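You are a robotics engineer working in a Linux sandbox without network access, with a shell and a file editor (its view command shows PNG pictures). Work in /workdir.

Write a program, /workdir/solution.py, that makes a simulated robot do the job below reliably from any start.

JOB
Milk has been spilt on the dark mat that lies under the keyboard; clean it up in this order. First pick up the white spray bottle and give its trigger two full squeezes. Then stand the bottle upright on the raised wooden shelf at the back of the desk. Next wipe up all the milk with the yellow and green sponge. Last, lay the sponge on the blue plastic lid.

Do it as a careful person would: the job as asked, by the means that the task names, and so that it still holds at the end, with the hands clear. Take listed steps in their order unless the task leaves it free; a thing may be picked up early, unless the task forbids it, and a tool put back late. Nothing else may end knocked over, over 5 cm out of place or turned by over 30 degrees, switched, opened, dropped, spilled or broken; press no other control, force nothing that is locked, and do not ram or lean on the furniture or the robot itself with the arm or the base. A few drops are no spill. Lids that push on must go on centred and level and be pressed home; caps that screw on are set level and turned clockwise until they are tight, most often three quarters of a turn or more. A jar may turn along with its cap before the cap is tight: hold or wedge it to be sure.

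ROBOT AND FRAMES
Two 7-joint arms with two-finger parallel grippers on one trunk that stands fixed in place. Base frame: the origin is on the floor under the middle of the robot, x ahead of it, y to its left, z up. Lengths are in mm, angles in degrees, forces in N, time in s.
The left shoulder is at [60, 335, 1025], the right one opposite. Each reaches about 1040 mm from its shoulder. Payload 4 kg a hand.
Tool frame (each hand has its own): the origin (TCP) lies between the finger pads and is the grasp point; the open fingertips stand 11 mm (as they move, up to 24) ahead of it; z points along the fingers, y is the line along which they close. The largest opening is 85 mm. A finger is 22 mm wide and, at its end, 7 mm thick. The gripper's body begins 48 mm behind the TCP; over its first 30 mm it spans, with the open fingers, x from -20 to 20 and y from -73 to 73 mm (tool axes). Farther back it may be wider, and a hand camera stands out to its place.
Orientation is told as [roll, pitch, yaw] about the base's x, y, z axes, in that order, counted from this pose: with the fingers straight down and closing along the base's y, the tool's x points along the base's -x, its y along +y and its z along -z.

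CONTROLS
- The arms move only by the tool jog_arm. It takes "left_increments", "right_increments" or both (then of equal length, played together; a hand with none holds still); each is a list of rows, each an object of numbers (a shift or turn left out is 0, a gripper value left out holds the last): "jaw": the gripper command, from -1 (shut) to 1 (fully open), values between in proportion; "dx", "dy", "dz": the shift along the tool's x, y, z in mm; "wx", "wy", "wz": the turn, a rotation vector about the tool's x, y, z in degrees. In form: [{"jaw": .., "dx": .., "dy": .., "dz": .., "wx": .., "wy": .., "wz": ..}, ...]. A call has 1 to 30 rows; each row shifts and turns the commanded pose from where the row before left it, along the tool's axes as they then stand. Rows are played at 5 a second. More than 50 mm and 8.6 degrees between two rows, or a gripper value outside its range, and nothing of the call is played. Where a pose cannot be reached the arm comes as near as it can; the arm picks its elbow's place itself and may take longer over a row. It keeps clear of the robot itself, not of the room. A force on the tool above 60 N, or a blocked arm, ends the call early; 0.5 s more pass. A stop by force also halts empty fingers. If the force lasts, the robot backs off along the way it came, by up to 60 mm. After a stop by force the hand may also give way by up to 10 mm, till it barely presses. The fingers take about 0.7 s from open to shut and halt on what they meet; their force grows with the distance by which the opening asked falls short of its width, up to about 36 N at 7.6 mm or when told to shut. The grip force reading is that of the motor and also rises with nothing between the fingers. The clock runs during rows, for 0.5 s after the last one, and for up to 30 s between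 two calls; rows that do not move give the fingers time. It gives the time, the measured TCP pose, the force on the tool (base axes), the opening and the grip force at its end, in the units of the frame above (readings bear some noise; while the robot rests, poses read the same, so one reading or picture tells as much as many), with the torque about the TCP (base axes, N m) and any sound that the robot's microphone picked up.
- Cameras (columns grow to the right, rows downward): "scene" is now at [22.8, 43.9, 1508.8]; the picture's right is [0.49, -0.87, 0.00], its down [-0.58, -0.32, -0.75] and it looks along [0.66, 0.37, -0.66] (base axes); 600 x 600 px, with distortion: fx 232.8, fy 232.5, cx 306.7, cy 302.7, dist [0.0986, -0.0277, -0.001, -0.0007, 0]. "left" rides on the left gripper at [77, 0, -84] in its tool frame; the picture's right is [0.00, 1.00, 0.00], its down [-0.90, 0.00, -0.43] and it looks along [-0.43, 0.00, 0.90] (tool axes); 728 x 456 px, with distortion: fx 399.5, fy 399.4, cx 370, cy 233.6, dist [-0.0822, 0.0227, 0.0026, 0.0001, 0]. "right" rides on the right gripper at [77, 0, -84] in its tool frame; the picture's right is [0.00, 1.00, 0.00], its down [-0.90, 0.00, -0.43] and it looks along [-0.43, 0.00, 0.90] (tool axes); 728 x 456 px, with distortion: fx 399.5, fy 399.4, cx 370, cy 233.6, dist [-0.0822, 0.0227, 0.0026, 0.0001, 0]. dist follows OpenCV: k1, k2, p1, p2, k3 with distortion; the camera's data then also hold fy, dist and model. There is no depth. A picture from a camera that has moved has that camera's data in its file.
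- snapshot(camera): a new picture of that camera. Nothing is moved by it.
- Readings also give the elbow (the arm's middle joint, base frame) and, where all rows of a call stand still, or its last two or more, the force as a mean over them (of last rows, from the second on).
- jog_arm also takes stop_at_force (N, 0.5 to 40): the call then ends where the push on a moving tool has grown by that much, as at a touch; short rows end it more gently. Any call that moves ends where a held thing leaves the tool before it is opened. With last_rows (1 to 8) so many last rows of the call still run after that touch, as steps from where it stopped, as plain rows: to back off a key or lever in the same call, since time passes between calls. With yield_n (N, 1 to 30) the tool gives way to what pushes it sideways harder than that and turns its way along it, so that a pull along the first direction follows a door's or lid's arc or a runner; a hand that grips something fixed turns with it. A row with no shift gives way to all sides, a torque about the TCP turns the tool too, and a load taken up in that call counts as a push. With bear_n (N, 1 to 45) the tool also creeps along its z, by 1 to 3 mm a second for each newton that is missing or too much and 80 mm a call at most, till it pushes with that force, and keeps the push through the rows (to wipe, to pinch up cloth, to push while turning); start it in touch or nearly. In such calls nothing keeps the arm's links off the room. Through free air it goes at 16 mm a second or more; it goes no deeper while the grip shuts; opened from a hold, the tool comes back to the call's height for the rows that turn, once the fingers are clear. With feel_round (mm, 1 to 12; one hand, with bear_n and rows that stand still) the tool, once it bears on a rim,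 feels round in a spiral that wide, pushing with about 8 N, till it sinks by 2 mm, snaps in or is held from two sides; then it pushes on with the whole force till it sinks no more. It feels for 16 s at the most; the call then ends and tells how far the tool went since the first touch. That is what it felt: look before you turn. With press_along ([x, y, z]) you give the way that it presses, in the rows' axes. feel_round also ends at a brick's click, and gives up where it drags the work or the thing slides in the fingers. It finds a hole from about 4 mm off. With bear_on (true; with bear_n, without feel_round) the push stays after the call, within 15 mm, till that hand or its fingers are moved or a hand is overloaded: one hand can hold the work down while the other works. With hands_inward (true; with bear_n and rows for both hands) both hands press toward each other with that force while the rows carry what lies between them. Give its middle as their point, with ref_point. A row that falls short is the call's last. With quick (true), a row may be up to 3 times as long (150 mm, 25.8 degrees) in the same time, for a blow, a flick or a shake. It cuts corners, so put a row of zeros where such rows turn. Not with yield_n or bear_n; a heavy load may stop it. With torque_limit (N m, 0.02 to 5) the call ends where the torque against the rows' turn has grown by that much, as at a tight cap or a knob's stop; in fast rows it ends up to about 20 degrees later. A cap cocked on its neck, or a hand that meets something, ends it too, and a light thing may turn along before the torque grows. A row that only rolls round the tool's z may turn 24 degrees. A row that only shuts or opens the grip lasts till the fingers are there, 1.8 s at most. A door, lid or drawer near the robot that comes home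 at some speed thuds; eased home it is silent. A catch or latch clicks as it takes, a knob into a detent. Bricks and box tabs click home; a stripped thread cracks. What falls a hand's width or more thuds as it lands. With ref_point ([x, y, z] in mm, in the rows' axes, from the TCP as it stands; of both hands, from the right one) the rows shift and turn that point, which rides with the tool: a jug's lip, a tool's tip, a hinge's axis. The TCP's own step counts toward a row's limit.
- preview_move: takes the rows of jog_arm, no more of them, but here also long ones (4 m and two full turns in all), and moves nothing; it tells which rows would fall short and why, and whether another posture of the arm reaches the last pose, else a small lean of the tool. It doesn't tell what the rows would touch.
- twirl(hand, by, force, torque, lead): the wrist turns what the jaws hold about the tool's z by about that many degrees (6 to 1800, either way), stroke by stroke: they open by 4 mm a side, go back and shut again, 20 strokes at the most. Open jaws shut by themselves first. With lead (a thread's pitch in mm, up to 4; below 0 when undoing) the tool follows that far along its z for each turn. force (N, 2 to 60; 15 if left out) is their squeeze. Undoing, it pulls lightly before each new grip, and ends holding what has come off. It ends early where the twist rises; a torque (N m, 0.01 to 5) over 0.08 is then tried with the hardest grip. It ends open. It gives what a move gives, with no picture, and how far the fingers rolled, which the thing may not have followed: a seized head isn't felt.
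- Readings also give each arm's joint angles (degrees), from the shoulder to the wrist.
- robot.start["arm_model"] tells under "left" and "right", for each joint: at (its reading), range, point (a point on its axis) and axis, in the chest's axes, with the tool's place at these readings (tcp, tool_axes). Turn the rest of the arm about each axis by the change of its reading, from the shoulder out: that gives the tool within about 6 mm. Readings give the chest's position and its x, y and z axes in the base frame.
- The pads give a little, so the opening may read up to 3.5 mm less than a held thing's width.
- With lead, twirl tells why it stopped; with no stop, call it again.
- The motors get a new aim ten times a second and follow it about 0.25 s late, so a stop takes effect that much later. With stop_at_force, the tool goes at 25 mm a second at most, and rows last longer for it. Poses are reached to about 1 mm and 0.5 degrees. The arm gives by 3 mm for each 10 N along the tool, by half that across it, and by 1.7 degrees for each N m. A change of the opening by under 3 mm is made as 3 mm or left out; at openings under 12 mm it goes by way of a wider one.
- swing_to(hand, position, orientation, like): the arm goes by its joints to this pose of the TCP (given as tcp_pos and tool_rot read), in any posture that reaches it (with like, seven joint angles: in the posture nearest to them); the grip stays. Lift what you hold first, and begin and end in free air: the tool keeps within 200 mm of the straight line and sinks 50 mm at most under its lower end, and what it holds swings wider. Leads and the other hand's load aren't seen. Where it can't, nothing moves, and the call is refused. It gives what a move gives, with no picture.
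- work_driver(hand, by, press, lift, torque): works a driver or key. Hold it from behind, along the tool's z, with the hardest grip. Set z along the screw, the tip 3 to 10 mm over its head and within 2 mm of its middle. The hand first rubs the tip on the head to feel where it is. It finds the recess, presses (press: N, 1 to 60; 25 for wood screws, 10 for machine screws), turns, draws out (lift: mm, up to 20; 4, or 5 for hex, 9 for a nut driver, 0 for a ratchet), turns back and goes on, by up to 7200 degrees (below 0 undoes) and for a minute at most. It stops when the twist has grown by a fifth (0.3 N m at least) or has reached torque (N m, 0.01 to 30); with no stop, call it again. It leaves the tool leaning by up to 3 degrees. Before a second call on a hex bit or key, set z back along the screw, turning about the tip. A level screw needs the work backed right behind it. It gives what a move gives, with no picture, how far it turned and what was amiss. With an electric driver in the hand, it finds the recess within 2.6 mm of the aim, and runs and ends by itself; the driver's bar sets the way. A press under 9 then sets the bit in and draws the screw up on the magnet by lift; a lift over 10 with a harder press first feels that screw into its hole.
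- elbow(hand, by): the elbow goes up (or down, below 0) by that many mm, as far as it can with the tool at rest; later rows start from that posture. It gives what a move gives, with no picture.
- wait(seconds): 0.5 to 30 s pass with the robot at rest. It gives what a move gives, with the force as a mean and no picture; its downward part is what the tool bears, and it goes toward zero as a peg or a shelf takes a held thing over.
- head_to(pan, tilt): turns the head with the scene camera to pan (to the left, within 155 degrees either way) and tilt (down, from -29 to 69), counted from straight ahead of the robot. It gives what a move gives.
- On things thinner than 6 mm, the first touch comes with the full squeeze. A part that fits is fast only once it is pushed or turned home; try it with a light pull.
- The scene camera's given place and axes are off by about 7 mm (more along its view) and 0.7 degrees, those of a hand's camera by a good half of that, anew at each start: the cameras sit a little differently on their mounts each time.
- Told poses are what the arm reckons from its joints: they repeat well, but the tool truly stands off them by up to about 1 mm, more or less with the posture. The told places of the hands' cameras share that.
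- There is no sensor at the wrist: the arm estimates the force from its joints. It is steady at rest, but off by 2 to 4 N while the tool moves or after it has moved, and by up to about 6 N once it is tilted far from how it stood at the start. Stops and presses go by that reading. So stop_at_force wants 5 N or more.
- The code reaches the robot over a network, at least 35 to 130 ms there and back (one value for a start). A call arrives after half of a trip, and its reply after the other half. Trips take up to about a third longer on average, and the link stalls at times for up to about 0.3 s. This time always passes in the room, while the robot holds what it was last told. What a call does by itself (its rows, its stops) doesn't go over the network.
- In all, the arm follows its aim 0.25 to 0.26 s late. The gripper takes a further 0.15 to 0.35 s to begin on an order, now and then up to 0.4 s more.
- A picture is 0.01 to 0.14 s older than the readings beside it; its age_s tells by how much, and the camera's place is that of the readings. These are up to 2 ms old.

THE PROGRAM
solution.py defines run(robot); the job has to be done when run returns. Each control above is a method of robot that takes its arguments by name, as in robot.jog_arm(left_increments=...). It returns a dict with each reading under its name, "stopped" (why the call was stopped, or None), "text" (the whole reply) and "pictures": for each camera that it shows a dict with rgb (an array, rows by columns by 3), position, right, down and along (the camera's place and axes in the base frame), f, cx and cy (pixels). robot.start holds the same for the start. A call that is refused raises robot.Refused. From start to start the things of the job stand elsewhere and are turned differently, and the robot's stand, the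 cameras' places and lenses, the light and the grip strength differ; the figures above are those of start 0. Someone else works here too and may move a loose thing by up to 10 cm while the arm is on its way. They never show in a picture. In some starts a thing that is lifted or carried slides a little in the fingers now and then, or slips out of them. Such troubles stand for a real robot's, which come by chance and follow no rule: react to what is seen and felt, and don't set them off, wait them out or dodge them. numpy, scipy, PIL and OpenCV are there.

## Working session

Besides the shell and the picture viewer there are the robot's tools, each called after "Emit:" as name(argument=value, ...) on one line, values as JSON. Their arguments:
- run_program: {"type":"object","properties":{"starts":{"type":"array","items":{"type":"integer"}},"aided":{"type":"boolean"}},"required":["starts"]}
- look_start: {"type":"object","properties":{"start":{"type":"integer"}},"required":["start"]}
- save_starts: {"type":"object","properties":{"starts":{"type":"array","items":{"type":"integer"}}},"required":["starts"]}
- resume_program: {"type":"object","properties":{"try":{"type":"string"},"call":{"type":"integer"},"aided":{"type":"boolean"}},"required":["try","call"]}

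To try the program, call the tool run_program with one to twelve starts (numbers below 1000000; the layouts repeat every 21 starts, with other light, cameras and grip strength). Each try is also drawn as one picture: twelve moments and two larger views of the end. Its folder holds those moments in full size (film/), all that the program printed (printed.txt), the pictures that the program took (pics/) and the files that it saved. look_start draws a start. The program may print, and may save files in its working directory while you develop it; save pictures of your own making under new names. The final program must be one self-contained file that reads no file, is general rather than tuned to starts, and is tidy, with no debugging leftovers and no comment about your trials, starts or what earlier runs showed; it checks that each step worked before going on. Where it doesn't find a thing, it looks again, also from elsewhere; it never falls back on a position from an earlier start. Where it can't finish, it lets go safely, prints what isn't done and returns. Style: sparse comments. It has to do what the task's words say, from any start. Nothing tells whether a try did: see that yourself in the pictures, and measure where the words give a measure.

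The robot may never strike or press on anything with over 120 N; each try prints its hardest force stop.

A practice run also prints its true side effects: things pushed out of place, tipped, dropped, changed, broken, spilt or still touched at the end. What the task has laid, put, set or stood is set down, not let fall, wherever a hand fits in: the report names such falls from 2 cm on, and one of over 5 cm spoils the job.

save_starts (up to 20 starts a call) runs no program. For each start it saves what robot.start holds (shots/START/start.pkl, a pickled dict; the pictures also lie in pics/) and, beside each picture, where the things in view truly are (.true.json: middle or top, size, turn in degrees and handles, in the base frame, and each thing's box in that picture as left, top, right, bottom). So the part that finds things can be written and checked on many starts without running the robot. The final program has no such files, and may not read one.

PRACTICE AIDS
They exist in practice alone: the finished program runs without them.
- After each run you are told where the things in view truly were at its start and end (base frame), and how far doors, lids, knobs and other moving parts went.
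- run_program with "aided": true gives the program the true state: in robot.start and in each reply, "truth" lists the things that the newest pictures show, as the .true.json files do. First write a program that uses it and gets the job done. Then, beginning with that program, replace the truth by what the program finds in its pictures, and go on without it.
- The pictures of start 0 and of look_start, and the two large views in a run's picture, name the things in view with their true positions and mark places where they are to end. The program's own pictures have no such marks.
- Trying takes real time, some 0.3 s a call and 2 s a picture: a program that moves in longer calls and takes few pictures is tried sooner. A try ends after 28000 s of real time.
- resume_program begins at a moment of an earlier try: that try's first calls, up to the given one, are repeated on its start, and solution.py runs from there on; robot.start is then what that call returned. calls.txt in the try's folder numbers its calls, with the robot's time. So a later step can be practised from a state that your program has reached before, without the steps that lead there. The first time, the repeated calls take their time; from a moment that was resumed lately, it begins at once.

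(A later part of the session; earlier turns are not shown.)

```bash
cd /workdir; cat src/d_job.py
```

```text
# ---------------------------------------------------------------- the job

LIFT = 48
YAWS = range(0, 360, 20)

# tool and held: the tool's pose in the thing's frame when gripping and when carrying;
# wide and shut: the openings asked before and in the grip; widths: what a good grip reads;
# sink: how far the loosened hand goes down before it opens.
Grasp = namedtuple('Grasp', 'cost tool held wide shut widths sink', defaults=[0])


def head_grasp(heading, pitch):
    tool = backed(shift(z=255) @ aim(heading, pitch), 2)
    return Grasp(0.5 * max(0, 65 - pitch) + (4 if heading == 0 else 0), tool, tool, 85, 0, (21, 31))


def neck_grasp(offset):
    tool = backed(shift(z=195) @ aim(180 + offset, 2), 4)
    return Grasp(abs(offset) ** 2 / 300, tool, tool, 80 if abs(offset) <= 40 else 56, 0, (25, 35), 11)


def sponge_grasp(heading, pitch):
    return Grasp(0.3 * abs(pitch - 55), shift(z=31) @ aim(heading, pitch),
                 shift(z=40) @ aim(0, pitch), 76, 36, (24, 50))


HEAD_GRASPS = [head_grasp(heading, pitch) for heading in (180, 0) for pitch in (90, 75, 60, 50)]
NECK_GRASPS = [neck_grasp(offset) for offset in range(-80, 81, 20)]
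BOTTLE_GRASPS = HEAD_GRASPS + NECK_GRASPS + [head_grasp(heading, 40) for heading in (180, 0)]
SPONGE_GRASPS = [sponge_grasp(heading, pitch) for heading in (0, 180) for pitch in (45, 55, 70, 85)]


def pinch_pose(side):
    """The second hand across trigger and collar, its camera below and clear of the first hand."""
    return shift(-15.5, 0, 205) @ aim(side, 5) @ turn('z', 180)


def level(pose, height):
    return shift(*pose[:2, 3], height) @ turn('z', heading_of(pose))


def strokes(points, heading, shrink):
    """Places of the sponge that rub it to and fro well beyond the points, the middle lane first."""
    frame = shift(*points[:, :2].mean(0), DESK_Z) @ turn('z', heading)
    local = apply(np.linalg.inv(frame), points)
    (back, right), (front, left) = local.min(0)[:2], local.max(0)[:2]
    first, last = min(back + 6, 0), max(front - 6, 0)
    lanes = np.linspace(first, last, 1 + int(np.ceil((last - first) / 35)))
    ends = right - 35 + shrink, left + 35 - shrink
    return [frame @ shift(min(lane, last - shrink), ends[i])
            for lane in sorted(lanes, key=abs) for i in (0, 1, 0)]


class Job:
    def __init__(self, robot):
        self.robot = robot
        self.readings = dict(robot.start)
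        self.hands = [Hand(robot, name, self.readings) for name in ('left', 'right')]
        self.holder, self.helper = self.hands
        self.desk = None
        self.where = {}
        self.blocked = []
        self.puddles = []
        self.unwiped = None
        self.holding = None
        self.standoff = None
        self.squeezes = 0

    # ------------------------------------------------------------ the room

    def obstacles(self, hand, ignore=()):
        other = self.helper if hand is self.holder else self.holder
        blocks = TRUNK + other.arm.blocks(other.joints)
        if self.desk is None:
            return Obstacles(blocks + [block(shift(), (-2000, -2000, 0), (2000, 2000, 1030))])
        blocks += furniture(self.desk)
        if 'bottle' not in self.where:
            blocks.append(block(self.desk, (-250, -600, DESK_Z), (280, 170, 985)))
        sizes = {'bottle': ((-45, -15, 0), (40, 15, 260), 22),
                 'sponge': ((-35, -20, 0), (35, 20, 40), 26),
                 'lid': ((-190, -135, 0), (190, 135, 44), 25)}
        if self.holding and hand is self.holder:
            ignore = (*ignore, self.holding[0].name)
        blocks += [block(pose, *sizes[name]) for name, pose in self.where.items() if name not in ignore]
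        return Obstacles(blocks)

    def support_height(self, pose):
        """The height of what lies under this place, or None off the furniture."""
        x, y, _ = apply(np.linalg.inv(self.desk), pose[:3, 3])
        if (np.abs(apply(np.linalg.inv(self.where['lid']), pose[:3, 3])[:2]) < (200, 145)).all():
            return LID_Z
        if 280 < x < 550 and -460 < y < 250 and pose[2, 3] > SHELF_Z - 50:
            return SHELF_Z
        return DESK_Z if -290 < x < 400 and -800 < y < 180 else None

    def in_reach(self, hand, point, spread):
        """Headings about the line from the hand's shoulder to a point, each with its offset."""
        line = bearing(hand.arm.shoulder, point)
        return [(line + offset, abs(offset)) for offset in range(-spread, spread + 1, 15)]

    # ------------------------------------------------------------ planning

    def plans(self, hand, options, ignore, onward):
        """Rank the ways into the first pose of each route, by how well the rest then goes."""
        arm, around, past = hand.arm, self.obstacles(hand), self.obstacles(hand, ignore)
        ranked = []
        for cost, route, grasp in sorted(options, key=lambda option: option[0]):
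            if not arm.reaches(route) or (len(ranked) > 20 and 55 - cost < ranked[0][0]):
                continue
            top = raised(route[0], 90) if len(arm.postures(raised(route[0], 90))) > 4 else route[0]
            entries = arm.postures(top)
            direct, swung = hand.rehearse(route[:1], around), arm.follow(entries, top, route[:1], around)
            merit = np.r_[direct[1], swung[1]]
            effort = np.r_[gap(hand.pose, route[0])[0] / 100,
                           8 + np.abs(entries - hand.joints).sum(1) / 40]
            good = np.flatnonzero(np.isfinite(merit))
            q, later = arm.follow(np.vstack([direct[0], swung[0]])[good], route[0], route[1:], past)
            merit = np.minimum(merit[good], later)
            if onward and np.isfinite(merit).any():
                merit = self.outlook(arm, q, merit, route[-1], past, *onward(grasp, route[-1]))
            ranked += [(value - cost - effort[i], entries[i - 1] if i else None, route, grasp)
                       for i, value in zip(good, merit) if np.isfinite(value)]
            ranked.sort(key=lambda plan: -plan[0])
        return ranked

    @staticmethod
    def outlook(arm, q, merit, start, obstacles, load, options):
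        """Each posture's merit once the best of the routes that may follow is counted in."""
        good, best, found = np.isfinite(merit), np.full(len(q), -np.inf), 0
        options = [option for option in options if arm.reaches(option[1], 5)]
        for cost, route, _ in sorted(options, key=lambda option: option[0])[:30]:
            later = arm.follow(q[good], start, route, obstacles, load, given=True)[1]
            best[good] = np.maximum(best[good], np.minimum(merit[good], later) - cost)
            found += np.isfinite(later).any()
            if found == 3:
                break
        return best

    def travel(self, hand, options, ignore=(), onward=None):
        """Take an empty hand to the start of the best (cost, route, tag); returns the tag."""
        for _ in range(4):
            ranked, around = self.plans(hand, options, ignore, onward), self.obstacles(hand)
            if not ranked:
                return None
            clear = (plan for plan in ranked if plan[1] is None or hand.can_swing(plan[1], around))
            for _, entry, route, tag in itertools.islice(clear, 3):
                if entry is None or (hand.can_swing(entry, around) and hand.swing(entry)):
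                    hand.glide(route[:1])
                    return tag
            self.rise(hand)
        return None

    def rise(self, hand):
        obstacles = self.obstacles(hand, ('sponge', 'lid'))
        for back, up in ((0, 150), (80, 120), (0, 80), (80, 40), (80, 0)):
            route = [raised(backed(hand.pose, back), up)]
            if np.isfinite(hand.rehearse(route, obstacles)[1][0]):
                return hand.glide(route)

    def park(self, hand):
        """Take the hand up and aside; returns whether it is there."""
        side = np.sign(hand.arm.shoulder[1])
        options = [(0, [shift(x, side * y, 1170) @ aim(heading, 90)], True)
                   for x, y in ((380, 420), (300, 560)) for heading in (180, 90, -90, 0)]
        aside = any(gap(hand.pose, route[0])[0] < 20 for _, route, _ in options)
        return aside or self.travel(hand, options)

    def best_carry(self, load, options, ignore=()):
        """The best (cost, route, tag) for the loaded hand, as (route, tag)."""
        hand, obstacles, found = self.holder, self.obstacles(self.holder, ignore), []
        for cost, route, tag in sorted(options, key=lambda option: option[0]):
            merit = hand.rehearse(route, obstacles, load)[1][0] if hand.arm.reaches(route) else -np.inf
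            if np.isfinite(merit):
                found.append((merit - cost, route, tag))
                if len(found) == 12:
                    break
        if not found:
            raise NoRoute(f'no way to carry the {self.holding[0].name} there')
        return max(found, key=lambda option: option[0])[1:]

    @staticmethod
    def load(thing, grasp):
        return moved(np.linalg.inv(grasp.held), LOADS[thing.name])

    def placings(self, thing, spots):
        """Routes that carry a thing level to each (cost, spot), lower it and let it go."""
        spots = [(cost + 50 * sum(gap(spot, other)[0] < 100 for other in self.blocked), spot)
                 for cost, spot in spots]

        def onward(grasp, start):
            here, options = start @ np.linalg.inv(grasp.held), []
            for cost, spot in spots:
                route = over(start, raised(spot, LIFT) @ grasp.held) + [spot @ grasp.held]
                if self.holder.arm.reaches([backed(route[-1], 100)], 10):
                    distance, swing = gap(here, spot)
                    options.append((cost + distance / 40 + swing / 12, route, spot))
            return self.load(thing, grasp), options
        return onward

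    # ------------------------------------------------------------ looking

    def scene_view(self, pan, tilt):
        self.readings.update(self.robot.head_to(pan=float(pan), tilt=float(tilt)))
        self.readings.update(self.robot.wait(seconds=0.5))
        view = View(self.robot.snapshot(camera='scene')['pictures']['scene'])
        seen = None if self.desk is None else fit_desk([view], self.desk)
        if seen is not None and np.less(gap(seen, self.desk), (70, 4)).all():
            view.correct(self.desk @ np.linalg.inv(seen))
        return view

    def views_of(self, point):
        """Pictures of a place from one side after another."""
        hand, point = self.holder, point + (0, 0, 110)
        for side, distance in ((0, 540), (-45, 480), (45, 480)):
            stand = shift(0.3 * distance - 77, 0, 84 - 0.95 * distance)
            options = [(offset / 4 + pitch, [shift(*point) @ aim(heading + side, pitch) @ stand], True)
                       for heading, offset in self.in_reach(hand, point, 45) for pitch in (30, 40, 55)]
            if self.travel(hand, options):
                yield hand.view()
            if side == 0:
                yield self.scene_view(bearing((0, 0), point), 45)

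    def spot(self, views, thing):
        pose = search(views, thing, lambda pose, height: self.support_height(pose) == height,
                      self.where.get(thing.name))
        if pose is None:
            return False
        if thing is SPONGE:
            pose = level(pose, self.support_height(pose) or DESK_Z)
            if abs(wrap(heading_of(pose) - heading_of(self.where.get('sponge', pose)))) > 90:
                pose = pose @ turn('z', 180)
        self.where[thing.name] = pose
        return True

    def locate(self, thing):
        """Find the thing from where the hand is or, failing that, from elsewhere."""
        if self.spot([self.holder.view()], thing):
            return
        self.rise(self.holder)
        places = [apply(self.desk, (x, -290, DESK_Z)) for x in (0, -150, 150)]
        if thing.name in self.where:
            places.insert(0, self.where[thing.name][:3, 3])
        if not any(self.spot([view], thing) for place in places for view in self.views_of(place)):
            raise Trouble(f'the {thing.name} is not seen standing anywhere')

    def find_desk(self):
        def lookouts():
            pictures = self.readings['pictures']
            yield [View(pictures['scene'])] + [hand.view(pictures[hand.name]) for hand in self.hands]
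            for hand in self.hands:
                self.park(hand)
            for pan in (0, 45, -45, 90, -90):
                yield [self.scene_view(pan, 50)] + [hand.view() for hand in self.hands]

        for views in lookouts():
            lid = search(views, LID, lambda pose, height: height == DESK_Z)
            self.desk = None if lid is None else fit_desk(views, lid)
            if self.desk is not None:
                self.where['lid'] = lid
                return views
        raise Trouble('the desk with its shelf and the lid is nowhere to be seen')

    def masked(self, view):
        """The view without what bottle and sponge cover."""
        for thing in (BOTTLE, SPONGE):
            if thing.name in self.where:
                for points, _ in thing.parts:
                    middle = points.mean(0)
                    view.hide(apply(self.where[thing.name], points + 8 * np.sign(points - middle)))
        return view

    def find_milk(self):
        for place in ((-50, -500), (-230, -620), (100, -600)):
            for view in self.views_of(apply(self.desk, (*place, DESK_Z))):
                puddles = MatMap([self.masked(view)], self.desk).puddles()
                if puddles:
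                    self.puddles = puddles
                    return
        raise Trouble('no milk is to be seen on the mat')

    def survey(self):
        views = self.find_desk()
        for hand in self.hands:
            hand.furniture = Obstacles(furniture(self.desk))
        shelf = apply(self.desk, (410, -110, SHELF_Z))
        self.holder, self.helper = sorted(
            self.hands, key=lambda hand: np.linalg.norm(hand.arm.shoulder - shelf))
        for thing in (BOTTLE, SPONGE):
            self.spot(views, thing)
        self.park(self.helper)
        view = next(self.views_of(apply(self.desk, (20, -330, DESK_Z))))
        for thing in (BOTTLE, SPONGE):
            if not self.spot([view], thing) and thing.name not in self.where:
                self.locate(thing)
        self.puddles = MatMap([self.masked(view)], self.desk).puddles()
        if not self.puddles:
            self.find_milk()

    # ------------------------------------------------------------ taking and leaving

    def still_held(self):
        """Whether anything is between the fingers; their force dips for a moment when a load slides."""
        hand, grasp = self.holder, self.holding[1]
        for looks_left in (2, 1, 0):
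            if hand.width > grasp.shut + 10 or (hand.width > 10 and hand.grip > 2.5):
                return True
            if looks_left:
                self.readings.update(self.robot.wait(seconds=0.7))
        return False

< truncated lines 311-399 >
...er, self.holding
        load, options = self.placings(thing, spots)(grasp, hand.pose)
        route, spot = self.best_carry(load, options, ('lid',) if thing is SPONGE else ())
        self.carry(route[:-1])
        self.touch_down(route[-1])
        self.where[thing.name] = spot
        self.release()

    def free_spots(self, thing):
        """Places on the bare desk, turned so that the thing is easy to take again."""
        arm, obstacles = self.holder.arm, self.obstacles(self.holder, (thing.name,))
        grasps = NECK_GRASPS if thing is BOTTLE else SPONGE_GRASPS[1:2]
        spots = []
        for x, y, yaw in itertools.product(range(-170, 146, 45), range(-350, -214, 45), YAWS):
            spot = self.desk @ shift(x, y, DESK_Z) @ turn('z', yaw)
            balls = moved(spot, LOADS[thing.name]).balls
            costs = []
            for grasp in grasps:
                tool = spot @ grasp.tool
                askew = abs(wrap(bearing((0, 0), tool[:2, 2]) - bearing(arm.shoulder, spot[:3, 3])))
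                if askew < 65 and arm.reaches([backed(tool, 130), tool], 45):
                    costs.append(grasp.cost + askew / 10)
            if costs and obstacles.clearance(balls[:, :3], balls[:, 3]) > 12:
                spots.append((min(costs), spot))
        return spots

    def take(self, thing, grasps, onward):
        """Pick the thing up, first moving it to a handier place if need be."""
        for moves_left in (2, 1, 0):
            if self.pick(thing, grasps, onward):
                return
            spots = [(cost, spot) for cost, spot in self.free_spots(thing)
                     if np.greater(gap(spot, self.where[thing.name]), (60, 30)).any()]
            others = BOTTLE_GRASPS if thing is BOTTLE else SPONGE_GRASPS
            if not moves_left or not self.pick(thing, others, self.placings(thing, spots)):
                break
            self.place(spots)
        name, before = self.holder.name, self.where[thing.name]
        self.locate(thing)
        if gap(before, self.where[thing.name])[0] < 15:
            self.park(self.holder)
            self.holder, self.helper = self.helper, self.holder
        raise Trouble(f'the {name} hand has no way to take the {thing.name}')

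    def lower(self):
        """Take the load straight down; returns whether it has come to rest or left the hand."""
        hand, last = self.holder, np.inf
        for _ in range(12):
            touched = hand.feel(raised(hand.pose, -40), 7, 2)
            if not self.still_held() or (touched and abs(hand.pose[2, 3] - last) < 2):
                return True
            last = hand.pose[2, 3]
        return False

    def let_go(self):
        """Free both hands without dropping anything."""
        with contextlib.suppress(Trouble):
            if self.standoff is not None:
                self.withdraw_helper()
            self.park(self.helper)
        if self.holding and self.still_held():
            try:
                self.place(self.free_spots(self.holding[0]))
            except Trouble:
                if not (self.holding and self.lower()):
                    raise
        if self.holding:
            thing, grasp = self.holding
            pose = self.holder.pose @ np.linalg.inv(grasp.held)
            self.where[thing.name] = level(pose, self.support_height(pose) or DESK_Z)
            self.release()

    # ------------------------------------------------------------ the bottle

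    def stations(self):
        """Where the second hand can work the lifted bottle's trigger, as (cost, pose, side).

        Poses that aim the nozzle at the milk come cheapest.
        """
        arm, milk = self.helper.arm, self.puddles[0].mean(0)
        obstacles = Obstacles(TRUNK + furniture(self.desk))
        found = []
        for x, y, side in itertools.product(range(-170, 131, 60), (-340, -290, -240, -90, -20), (90, -90)):
            height = self.support_height(self.desk @ shift(x, y))
            point, kept = apply(self.desk, (x, y, height + LIFT)), 0
            for miss in sorted(range(-120, 121, 20), key=abs):
                station = shift(*point) @ turn('z', bearing(milk, point) + miss)
                pinch = station @ pinch_pose(side)
                if kept < 3 and arm.reaches([backed(pinch, 130), pinch], 25):
                    start = backed(pinch, 130)
                    merit = arm.follow(arm.postures(start), start, [pinch], obstacles)[1]
                    if len(merit) and merit.max() > 35:
                        kept += 1
                        cost = 0.3 * (abs(miss) + max(0, abs(miss) - 30)) + 20 * (height == LID_Z)
                        found.append((cost + 0.5 * (62 - merit.max()), station, side))
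        return found

    def leaves_room(self, route, pinch):
        """Whether the second hand can get to the trigger once the first has gone this way."""
        holder, helper, way_in = self.holder, self.helper, [backed(pinch, 130), pinch]
        q = holder.rehearse(route, self.obstacles(holder))[0][0]
        obstacles = Obstacles(TRUNK + furniture(self.desk) + holder.arm.blocks(q))
        top = raised(way_in[0], 90)
        swung = helper.arm.follow(helper.arm.postures(top), top, way_in, obstacles)[1]
        return np.isfinite([*swung, *helper.rehearse(way_in, obstacles)[1]]).any()

    def withdraw_helper(self):
        """Draw the second hand straight back by as much as it has gone in toward the trigger."""
        hand, standoff, self.standoff = self.helper, self.standoff, None
        depth = apply(np.linalg.inv(standoff), hand.pose[:3, 3])[2]
        hand.jaw(76)
        if depth > 90 and not self.still_held():
            # A bottle that has slipped may hang on these fingers: let it down first.
            hand.feel(raised(hand.pose, -LIFT), 20)
        hand.glide([backed(hand.pose, depth)], 25, tolerance=20)

    def squeeze(self, pinch, side):
        """One full stroke; the hand shifts as it shuts so that the rear finger stays on the collar."""
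        hand, toward_tail = self.helper, np.sign(pinch_pose(side)[0, 1])
        poses = [pinch @ shift(y=toward_tail * 1.8 * k) for k in range(5)]
        openings = [65, 61, 57, 53, 49]
        hand.jaw(openings[0])
        clicks = hand.clicks
        hand.play(poses[1:], openings[1:])
        hand.play([poses[-1]] * 6, [38] * 6)
        full = 44 < hand.width < 57 and (hand.clicks > clicks or (hand.width < 50 and hand.grip > 14))
        self.squeezes += full
        hand.play(poses[-2::-1], openings[-2::-1])
        hand.play([pinch] * 6, [76] * 6)
        if not full:
            raise Trouble('the trigger did not go all the way')

    def spray(self):
        if self.squeezes == 2:
            return
        stations, holder, helper = self.stations(), self.holder, self.helper

        def to_station(grasp, start):
            options = []
            for cost, station, side in stations:
                distance, swing = gap(start, station @ grasp.held)
                options.append((cost + distance / 40 + swing / 12, over(start, station @ grasp.held),
                                (station, side)))
            return self.load(BOTTLE, grasp), options

        self.take(BOTTLE, HEAD_GRASPS, to_station)
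        grasp = self.holding[1]
        while True:
            route, (station, side) = self.best_carry(*to_station(grasp, holder.pose))
            pinch = station @ pinch_pose(side)
            if self.leaves_room(route, pinch):
                self.carry(route)
                if self.travel(helper, [(0, [backed(pinch, 130), pinch], True)], ('bottle',)):
                    break
            stations = [other for other in stations if other[1] is not station]
        self.standoff = helper.pose
        helper.jaw(76)
        for distance in (130, 60):
            helper.glide([backed(station @ pinch_pose(side), distance)], 25)
            expected = holder.pose @ np.linalg.inv(grasp.held)
            station = hanging_pose(helper.view(), expected)
            if station is None or not self.still_held():
                raise Trouble('the bottle is not in the hand')
            self.holding = BOTTLE, grasp._replace(held=np.linalg.inv(station) @ holder.pose)
            if station[2, 3] < expected[2, 3] - 12 or gap(station, expected)[1] > 10:
                raise Trouble('the bottle has slid in the fingers')
        pinch = station @ pinch_pose(side)
        helper.glide([pinch], 12)
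        while self.squeezes < 2:
            if not self.still_held():
                raise Trouble('the bottle is not in the hand')
            self.squeeze(pinch, side)
        self.withdraw_helper()
        station = hanging_pose(helper.view(), station)
        if station is not None:
            self.holding = BOTTLE, grasp._replace(held=np.linalg.inv(station) @ holder.pose)
        self.park(helper)
        self.place(self.free_spots(BOTTLE))

    def is_shelved(self):
        pose = self.where['bottle']
        return abs(pose[2, 3] - SHELF_Z) < 5 and pose[2, 2] > 0.99

    def shelve(self):
        self.park(self.helper)
        places = [shift(x, y, SHELF_Z) @ turn('z', yaw)
                  for x, y, yaw in itertools.product((410, 385, 360), range(-270, 51, 80), YAWS)]
        spots = [(np.hypot((place[0, 3] - 410) * 1.5, place[1, 3] + 110) / 12, self.desk @ place)
                 for place in places if apply(place, BOTTLE.parts[0][0])[:, 0].min() > 320]
        if not self.is_shelved():
            self.take(BOTTLE, NECK_GRASPS, self.placings(BOTTLE, spots))
            self.place(spots)
        if not self.is_shelved():
            raise Trouble('the bottle does not stand on the shelf')

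    # ------------------------------------------------------------ the sponge

    def wipings(self, points, backs=(0,)):
        """Routes that look at these points from so far back, come down, wipe them and rise again."""
        def onward(grasp, start):
            options, middle = [], points.mean(0)
            for (heading, offset), shrink in itertools.product(
                    self.in_reach(self.holder, middle, 150), (0, 12, 24)):
                rub = [place @ grasp.held for place in strokes(points, heading, shrink)]
                above = shift(*middle - rub[0][:3, 3]) @ rub[0] @ shift(-28, 0, -205)
                lookouts = [shift(*apply(turn('z', heading), (-back, 0, 0))) @ above for back in backs]
                route = [*lookouts, raised(rub[0], 30), *rub, raised(rub[-1], LIFT)]
                options.append((offset / 10 + shrink + gap(start, above)[1] / 12, route, rub))
            return self.load(SPONGE, grasp), options
        return onward

    def scan(self, lookouts):
        """Map the mat from several places, since the sponge hides a part of it from each."""
        views = []
        for lookout in lookouts:
            self.carry([lookout], 30)
            views.append(self.masked(self.holder.view()))
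        return MatMap(views, self.desk)

    def rub(self, points):
        hand = self.holder
        route, rub = self.best_carry(*self.wipings(points)(self.holding[1], hand.pose))
        self.carry(route[:2], 30)
        self.touch_down(rub[0])
        depth = hand.pose[2, 3] - rub[0][2, 3] - 3
        for _ in range(4):
            hand.glide([raised(pose, depth) for pose in rub], 14, tolerance=20)
        self.carry(route[-1:], 15, tolerance=20)

    def wipe(self):
        hand, backs = self.holder, (100, 50, 0)
        if self.unwiped is None and not self.holding:
            self.find_milk()
        while self.puddles:
            onward = self.wipings(self.puddles[0], backs)
            if not self.holding:
                self.take(SPONGE, SPONGE_GRASPS, onward)
            lookouts = self.best_carry(*onward(self.holding[1], hand.pose))[0][:len(backs)]
            if self.unwiped is None:
                self.unwiped = self.scan(lookouts)
                self.puddles[0] = next((points for points in self.unwiped.puddles() if np.linalg.norm(
                    points.mean(0) - self.puddles[0].mean(0)) < 25), self.puddles[0])
            self.rub(self.puddles[0])
            for tries_left in (3, 2, 1, 0):
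                patches = self.scan(lookouts).leftovers(self.unwiped, self.puddles[0])
                if not patches or not tries_left:
                    break
                for points in patches[:3]:
                    with contextlib.suppress(NoRoute):
                        self.rub(points)
            if patches:
                print('A pale mark stays on the mat however often it is wiped.')
            self.puddles, self.unwiped = self.puddles[1:], None

    def lay_sponge(self):
        def spots():
            return [(np.hypot(x, y) / 3, self.where['lid'] @ shift(x, y, LID_Z - DESK_Z) @ turn('z', yaw))
                    for x, y, yaw in itertools.product(range(-105, 106, 35), range(-70, 71, 35), YAWS)]

        def on_lid():
            sponge = apply(np.linalg.inv(self.where['lid']), self.where['sponge'][:3, 3])
            return not self.holding and (np.abs(sponge[:2]) < (145, 95)).all()

        self.find_lid()
        if not on_lid():
            if not self.holding:
                self.take(SPONGE, SPONGE_GRASPS, self.placings(SPONGE, spots()))
            self.place(spots())
            self.find_lid()
        if not on_lid():
            raise Trouble('the sponge does not lie on the lid')

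    def find_lid(self):
        """Follow the lid if it has been moved."""
        known = self.where['lid']
        views = [self.holder.view(), self.scene_view(bearing((0, 0), known[:3, 3]), 50)]
        lid = search(views, LID, lambda pose, height: height == DESK_Z and gap(pose, known)[0] < 250, known)
        if lid is not None and gap(lid, known)[0] < 150:
            if match(views, LID, lid) > 1.05 * match(views, LID, known):
                self.where['lid'] = lid

    def finish(self):
        if not all([self.park(hand) for hand in self.hands]):
            raise Trouble('an arm has no way to go aside')


def run(robot):
    """Do the steps in their order; after trouble, free the hands and take the step up again."""
    job = Job(robot)
    steps = [(job.survey, 'finding the things'),
             (job.spray, 'squeezing the trigger twice'),
             (job.shelve, 'standing the bottle on the shelf'),
             (job.wipe, 'wiping up the milk'),
             (job.lay_sponge, 'laying the sponge on the lid'),
             (job.finish, 'taking the hands away')]
    for index, (step, name) in enumerate(steps):
        for attempt in range(8):
            try:
                if attempt:
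                    job.let_go()
                step()
                break
            except (Trouble, robot.Refused) as trouble:
                print(f'Trouble while {name}: {trouble}.')
        else:
            with contextlib.suppress(Trouble, robot.Refused):
                job.let_go()
            print('Not done: ' + '; '.join(name for _, name in steps[index:]) + '.')
            return
```

View /workdir/runs/047_start7031/film.png

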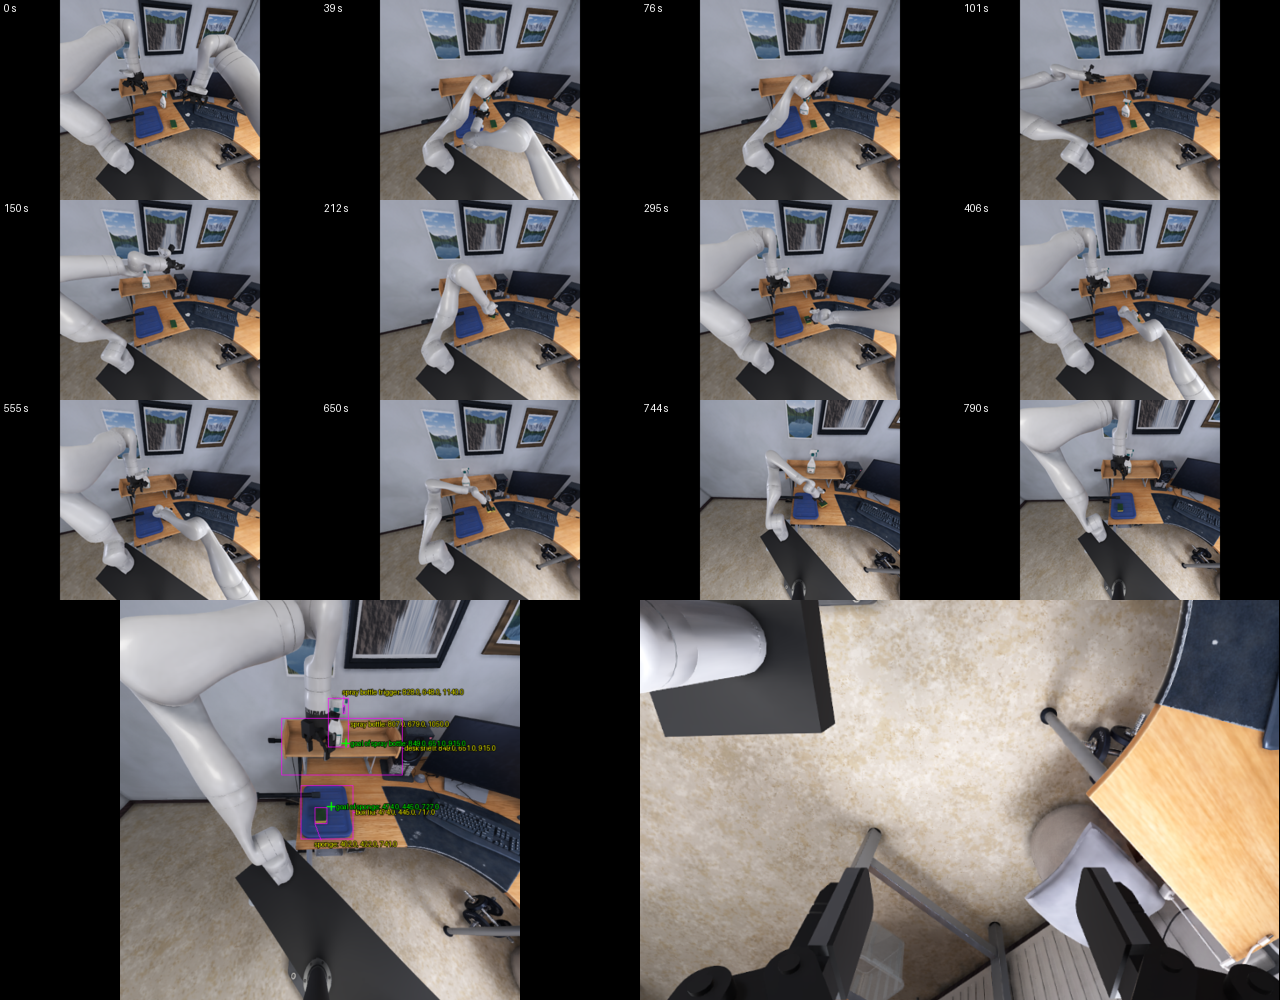

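```bash
cd /workdir; sed -n 308,402p src/d_job.py; cut -c1-110 runs/047_start7031/calls.txt | sed -n '1,5p;95,175p'
```

```text
                self.readings.update(self.robot.wait(seconds=0.7))
        return False

    def carry(self, route, step=20, tolerance=9):
        """Move the load along a route, making sure of it after each leg."""
        thing, grasp = self.holding
        for pose in route:
            self.holder.glide([pose], step, 5, tolerance)
            self.where[thing.name] = pose @ np.linalg.inv(grasp.held)
            if not self.still_held():
                raise Trouble(f'the {thing.name} is not in the hand')

    def approach(self, thing, grasp):
        """Close in on the thing, looking on the way; False if it is not where it was."""
        hand, lookout = self.holder, self.holder.pose
        hand.jaw(grasp.wide)
        for distance in (60, 35):
            before = self.where[thing.name]
            if not self.spot([hand.view()], thing) or np.greater(
                    gap(before, self.where[thing.name]), (15, 12)).any():
                hand.glide([lookout], 25)
                self.locate(thing)
                return False
            hand.glide([backed(self.where[thing.name] @ grasp.tool, distance)], 20)
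        return True

    def pick(self, thing, grasps, onward):
        """Lift the thing in a grasp that suits what follows; False if there is no such grasp."""
        hand, ignore = self.holder, (thing.name, 'lid') if thing is SPONGE else (thing.name,)
        for _ in range(5):
            tools = [(grasp, self.where[thing.name] @ grasp.tool) for grasp in grasps]
            grasp = self.travel(hand, [(grasp.cost, [backed(tool, 130), tool, raised(tool, LIFT)], grasp)
                                       for grasp, tool in tools], ignore, onward)
            if grasp is None:
                return False
            if self.approach(thing, grasp):
                break
            grasps = [other._replace(cost=other.cost + 8 * (other is grasp)) for other in grasps]
        else:
            raise Trouble(f'the {thing.name} is never where it was seen')
        tool = self.where[thing.name] @ grasp.tool
        hand.feel(tool, 12, 5)
        self.holding = thing, grasp
        arrived = gap(hand.pose, tool)[0] < 10
        if arrived:
            hand.jaw(grasp.shut)
        if not (arrived and self.still_held() and grasp.widths[0] < hand.width < grasp.widths[1]):
            self.release()
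            raise Trouble(f'the fingers missed the {thing.name}')
        self.carry([raised(tool, LIFT)], 12)
        return True

    def touch_down(self, tool):
        """Lower the load until it rests: at this pose of the tool, or higher if it has slid."""
        hand, (thing, grasp), last = self.holder, self.holding, np.inf
        spot = tool @ np.linalg.inv(grasp.held)
        # Only on the shelf is nothing loose that a high touch could be on.
        leeway = 40 if spot[2, 3] > SHELF_Z - 1 else 20
        for _ in range(5):
            touched = hand.feel(raised(tool, -12), 5, 2.5)
            height = hand.pose[2, 3] - tool[2, 3]
            again = touched and abs(height - last) < 1.5
            if not self.still_held():
                raise Trouble(f'the {thing.name} is not in the hand')
            if (height < 4 and (touched or thing is SPONGE)) or (again and height < leeway):
                return
            if again:
                break
            last = height
        self.blocked.append(spot)
        raise Trouble(f'the {thing.name} finds no rest there')

    def release(self):
        """Open the fingers, draw back and see where the thing is."""
        hand, (thing, grasp) = self.holder, self.holding
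        if grasp.sink and 20 < hand.width < 40:
            # The bottle's collar may lie on the fingers, which would drag it aside as they open.
            hand.jaw(hand.width + 12)
            hand.feel(raised(hand.pose, -grasp.sink), 10)
        hand.jaw(grasp.wide)
        self.holding = None
        obstacles = self.obstacles(hand, (thing.name, 'lid', 'sponge'))
        for back, up in ((130, 0), (100, 0), (70, 30), (0, 100)):
            route = [raised(backed(hand.pose, back), up)]
            if np.isfinite(hand.rehearse(route, obstacles)[1][0]):
                hand.glide(route, 25)
                break
        self.locate(thing)

    def place(self, spots):
        """Set the load down on the best of the (cost, spot), let go and look at it."""
        hand, (thing, grasp) = self.holder, self.holding
        load, options = self.placings(thing, spots)(grasp, hand.pose)
        route, spot = self.best_carry(load, options, ('lid',) if thing is SPONGE else ())
        self.carry(route[:-1])
1 3.4 s swing_to
2 5.4 s swing_to
3 6.3 s jog_arm
4 8.7 s swing_to
5 11.6 s swing_to
95 179.0 s jog_arm
96 181.4 s jog_arm
97 183.3 s jog_arm
98 184.4 s wait
99 184.5 s snapshot
100 186.4 s jog_arm
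101 188.2 s jog_arm
102 189.3 s wait
103 189.5 s snapshot
104 191.0 s jog_arm
105 192.1 s wait
106 192.2 s snapshot
107 193.4 s jog_arm
108 195.4 s jog_arm
109 197.8 s jog_arm
110 199.4 s jog_arm
111 200.3 s jog_arm
112 201.9 s jog_arm
113 207.2 s jog_arm
114 209.7 s jog_arm
115 211.5 s jog_arm
116 212.6 s wait
117 212.8 s snapshot
118 215.1 s wait
119 215.2 s snapshot
120 218.2 s swing_to
121 221.0 s swing_to
122 223.8 s swing_to
123 224.7 s jog_arm
124 227.7 s jog_arm
125 228.8 s wait
126 228.9 s snapshot
127 232.0 s swing_to
128 234.5 s swing_to
129 237.1 s swing_to
130 238.5 s jog_arm
131 240.3 s jog_arm
132 241.4 s wait
133 241.6 s snapshot
134 243.2 s jog_arm
135 244.4 s wait
136 244.5 s snapshot
137 245.8 s jog_arm
138 248.0 s jog_arm
139 250.6 s jog_arm
140 252.0 s jog_arm
141 252.9 s jog_arm
142 255.1 s jog_arm
143 260.4 s jog_arm
144 262.9 s jog_arm
145 264.8 s jog_arm
146 265.9 s wait
147 266.1 s snapshot
148 267.8 s jog_arm
149 269.6 s jog_arm
150 270.7 s wait
151 270.9 s snapshot
152 272.4 s jog_arm
153 273.5 s wait
154 273.6 s snapshot
155 274.8 s jog_arm
156 277.0 s jog_arm
157 279.8 s jog_arm
158 281.2 s jog_arm
159 282.2 s jog_arm
160 283.8 s jog_arm
161 289.4 s jog_arm
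162 292.0 s jog_arm
163 294.0 s jog_arm
164 295.2 s wait
165 295.3 s snapshot
166 297.3 s wait
167 297.4 s snapshot
168 300.3 s swing_to
169 303.3 s swing_to
170 306.1 s swing_to
171 307.0 s jog_arm
172 309.8 s jog_arm
173 311.0 s wait
174 311.1 s snapshot
175 316.6 s jog_arm
```

```bash
cd /workdir; ls runs/047_start7031/pics | grep png | tr '\n' ' '; cat dev/mont.py; cat dev/verify.py; cat dev/diffall.py
```

```text
000_left.png 000_right.png 000_scene.png 010_left.png 015_left.png 019_left.png 032_right.png 035_right.png 054_right.png 064_left.png 076_left.png 079_left.png 096_left.png 099_left.png 108_left.png 111_left.png 124_left.png 129_left.png 132_left.png 145_left.png 147_left.png 155_right.png 163_right.png 166_right.png 179_right.png 183_right.png 186_right.png 199_right.png 201_right.png 209_left.png 213_left.png 216_left.png 229_left.png 233_left.png 236_left.png 248_left.png 250_left.png 255_right.png 262_right.png 265_right.png 277_right.png 282_right.png 285_right.png 297_right.png 299_right.png 306_left.png 311_left.png 314_left.png 326_left.png 330_left.png 333_left.png 345_left.png 347_left.png 351_right.png 358_right.png 362_right.png 373_right.png 377_right.png 381_right.png 392_right.png 394_right.png 402_left.png 408_left.png 411_left.png 419_left.png 422_left.png 425_left.png 441_left.png 444_left.png 447_left.png 449_left.png 452_scene.png 463_left.png 465_left.png 468_scene.png 472_left.png 475_left.png 486_left.png 488_left.png 492_scene.png import sys,glob
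from PIL import Image
def mont(files,out,cols=2,scale=1):
    ims=[Image.open(f).convert('RGB') for f in files]
    w=int(max(i.width for i in ims)*scale);h=int(max(i.height for i in ims)*scale)
    W=Image.new('RGB',(w*cols,h*((len(ims)+cols-1)//cols)))
    for k,i in enumerate(ims): W.paste(i.resize((int(i.width*scale),int(i.height*scale)),Image.LANCZOS),((k%cols)*w,(k//cols)*h))
    W.save(out)
if __name__=='__main__': mont(sys.argv[3:],'/workdir/pics/m.png',int(sys.argv[1]),float(sys.argv[2]))
import glob, json, sys, numpy as np
from PIL import Image, ImageDraw
import importlib.util
spec=importlib.util.spec_from_file_location('s','/workdir/dev/final2.py'); S=importlib.util.module_from_spec(spec); spec.loader.exec_module(S)
def load(p):
    d=json.load(open(p[:-4]+'.json')); d['rgb']=np.array(Image.open(p).convert('RGB')); return d
tiles=[]
for r in sorted(sum([glob.glob(f'/workdir/runs/{t}_*') for t in sys.argv[1:]],[])):
    ps=sorted(glob.glob(f'{r}/pics/*.png'))
    vs=[S.View(load(p)) for p in ps[-8:-5]]
    v=vs[-1]; c=v.at_height((366,125),706)
    f=v.axes[:,2].copy(); f[2]=0; f/=np.linalg.norm(f); l=np.array([-f[1],f[0],0])
    a,b=np.meshgrid(np.arange(110,-150,-1.),np.arange(130,-130,-1.),indexing='ij')
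    pts=c+a[...,None]*f+b[...,None]*l
    out=np.zeros(a.shape+(3,))
    for w in vs:
        px,_=w.project(pts); ok=(px[...,1]<175)&(px[...,1]>3)&(px[...,0]>3)&(px[...,0]<724)
        ok|=(out.sum(-1)==0)&(w is vs[0])
        im=np.stack([w.sample(w.rgb[...,k],pts) for k in range(3)],-1)
        out[ok]=im[ok]
    im=Image.fromarray(np.clip(out*1.7,0,255).astype(np.uint8))
    ImageDraw.Draw(im).text((4,4),r.split('/')[-1]+f' {len(ps)}',fill=(255,255,0)); tiles.append(im)
W=Image.new('RGB',(260*6,260*((len(tiles)+5)//6)))
for k,t in enumerate(tiles): W.paste(t,((k%6)*260,(k//6)*260))
W.save('/workdir/pics/m.png'); print(len(tiles))
import glob, json, sys, numpy as np, cv2
from PIL import Image, ImageDraw
import importlib.util
spec=importlib.util.spec_from_file_location('s','/workdir/dev/final2.py'); S=importlib.util.module_from_spec(spec); spec.loader.exec_module(S)
def load(p):
    d=json.load(open(p[:-4]+'.json')); d['rgb']=np.array(Image.open(p).convert('RGB')); return d
tiles=[]
for r in sorted(sum([glob.glob(f'/workdir/runs/{t}*') for t in sys.argv[1:]],[])):
    ps=sorted(glob.glob(f'{r}/pics/*.png'))
    pos=[np.array(json.load(open(p[:-4]+'.json'))['position']) for p in ps]
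    first=next(k for k in range(len(ps)-7) if np.linalg.norm(pos[k]-pos[-8])<6 and np.linalg.norm(pos[k+2]-pos[-6])<6)
    A=[S.View(load(p)) for p in ps[-8:-5]]; B=[S.View(load(p)) for p in ps[first:first+3]]
    v=A[-1]; c=v.at_height((366,125),706)
    f=v.axes[:,2].copy(); f[2]=0; f/=np.linalg.norm(f); l=np.array([-f[1],f[0],0])
    a,b=np.meshgrid(np.arange(110,-130,-1.),np.arange(130,-130,-1.),indexing='ij')
    pts=c+a[...,None]*f+b[...,None]*l
    tot=np.zeros(a.shape); n=np.zeros(a.shape); wet=np.zeros(a.shape,bool)
    for x,y in zip(A,B):
        def ok(w):
            sp=(w.paint['green']|w.paint['yellow']); sp[:120]=0
            sp=cv2.morphologyEx(sp.astype(np.uint8),cv2.MORPH_OPEN,np.ones((7,7),np.uint8))
            cut=np.argmax(sp[:,250:480].any(1)) if sp[:,250:480].any() else 200
            px,_=w.project(pts); return (px[...,1]<cut-6)&(px[...,1]>6)&(px[...,0]>6)&(px[...,0]<720)
        m=ok(x)&ok(y)
        ia,ib=x.sample(x.rgb[...,0],pts),y.sample(y.rgb[...,0],pts)
        dark=m&(ib<70)
        if dark.sum()<200: continue
        g=np.median(cv2.blur(ib,(9,9))[dark]/np.maximum(cv2.blur(ia,(9,9))[dark],1))
        tot+=np.where(m,ia*g-ib,0); n+=m
    d=cv2.blur(np.clip(tot/np.maximum(n,1),-15,15),(5,5))
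    im=Image.fromarray(np.where(n>0,np.clip(110+d*16,0,255),0).astype(np.uint8)).convert('RGB')
    ImageDraw.Draw(im).text((4,4),r.split('/')[-1],fill=(255,255,0)); tiles.append(im)
W=Image.new('RGB',(260*6,240*((len(tiles)+5)//6)))
for k,t in enumerate(tiles): W.paste(t,((k%6)*260,(k//6)*240))
W.save('/workdir/pics/m.png'); print(len(tiles))
```

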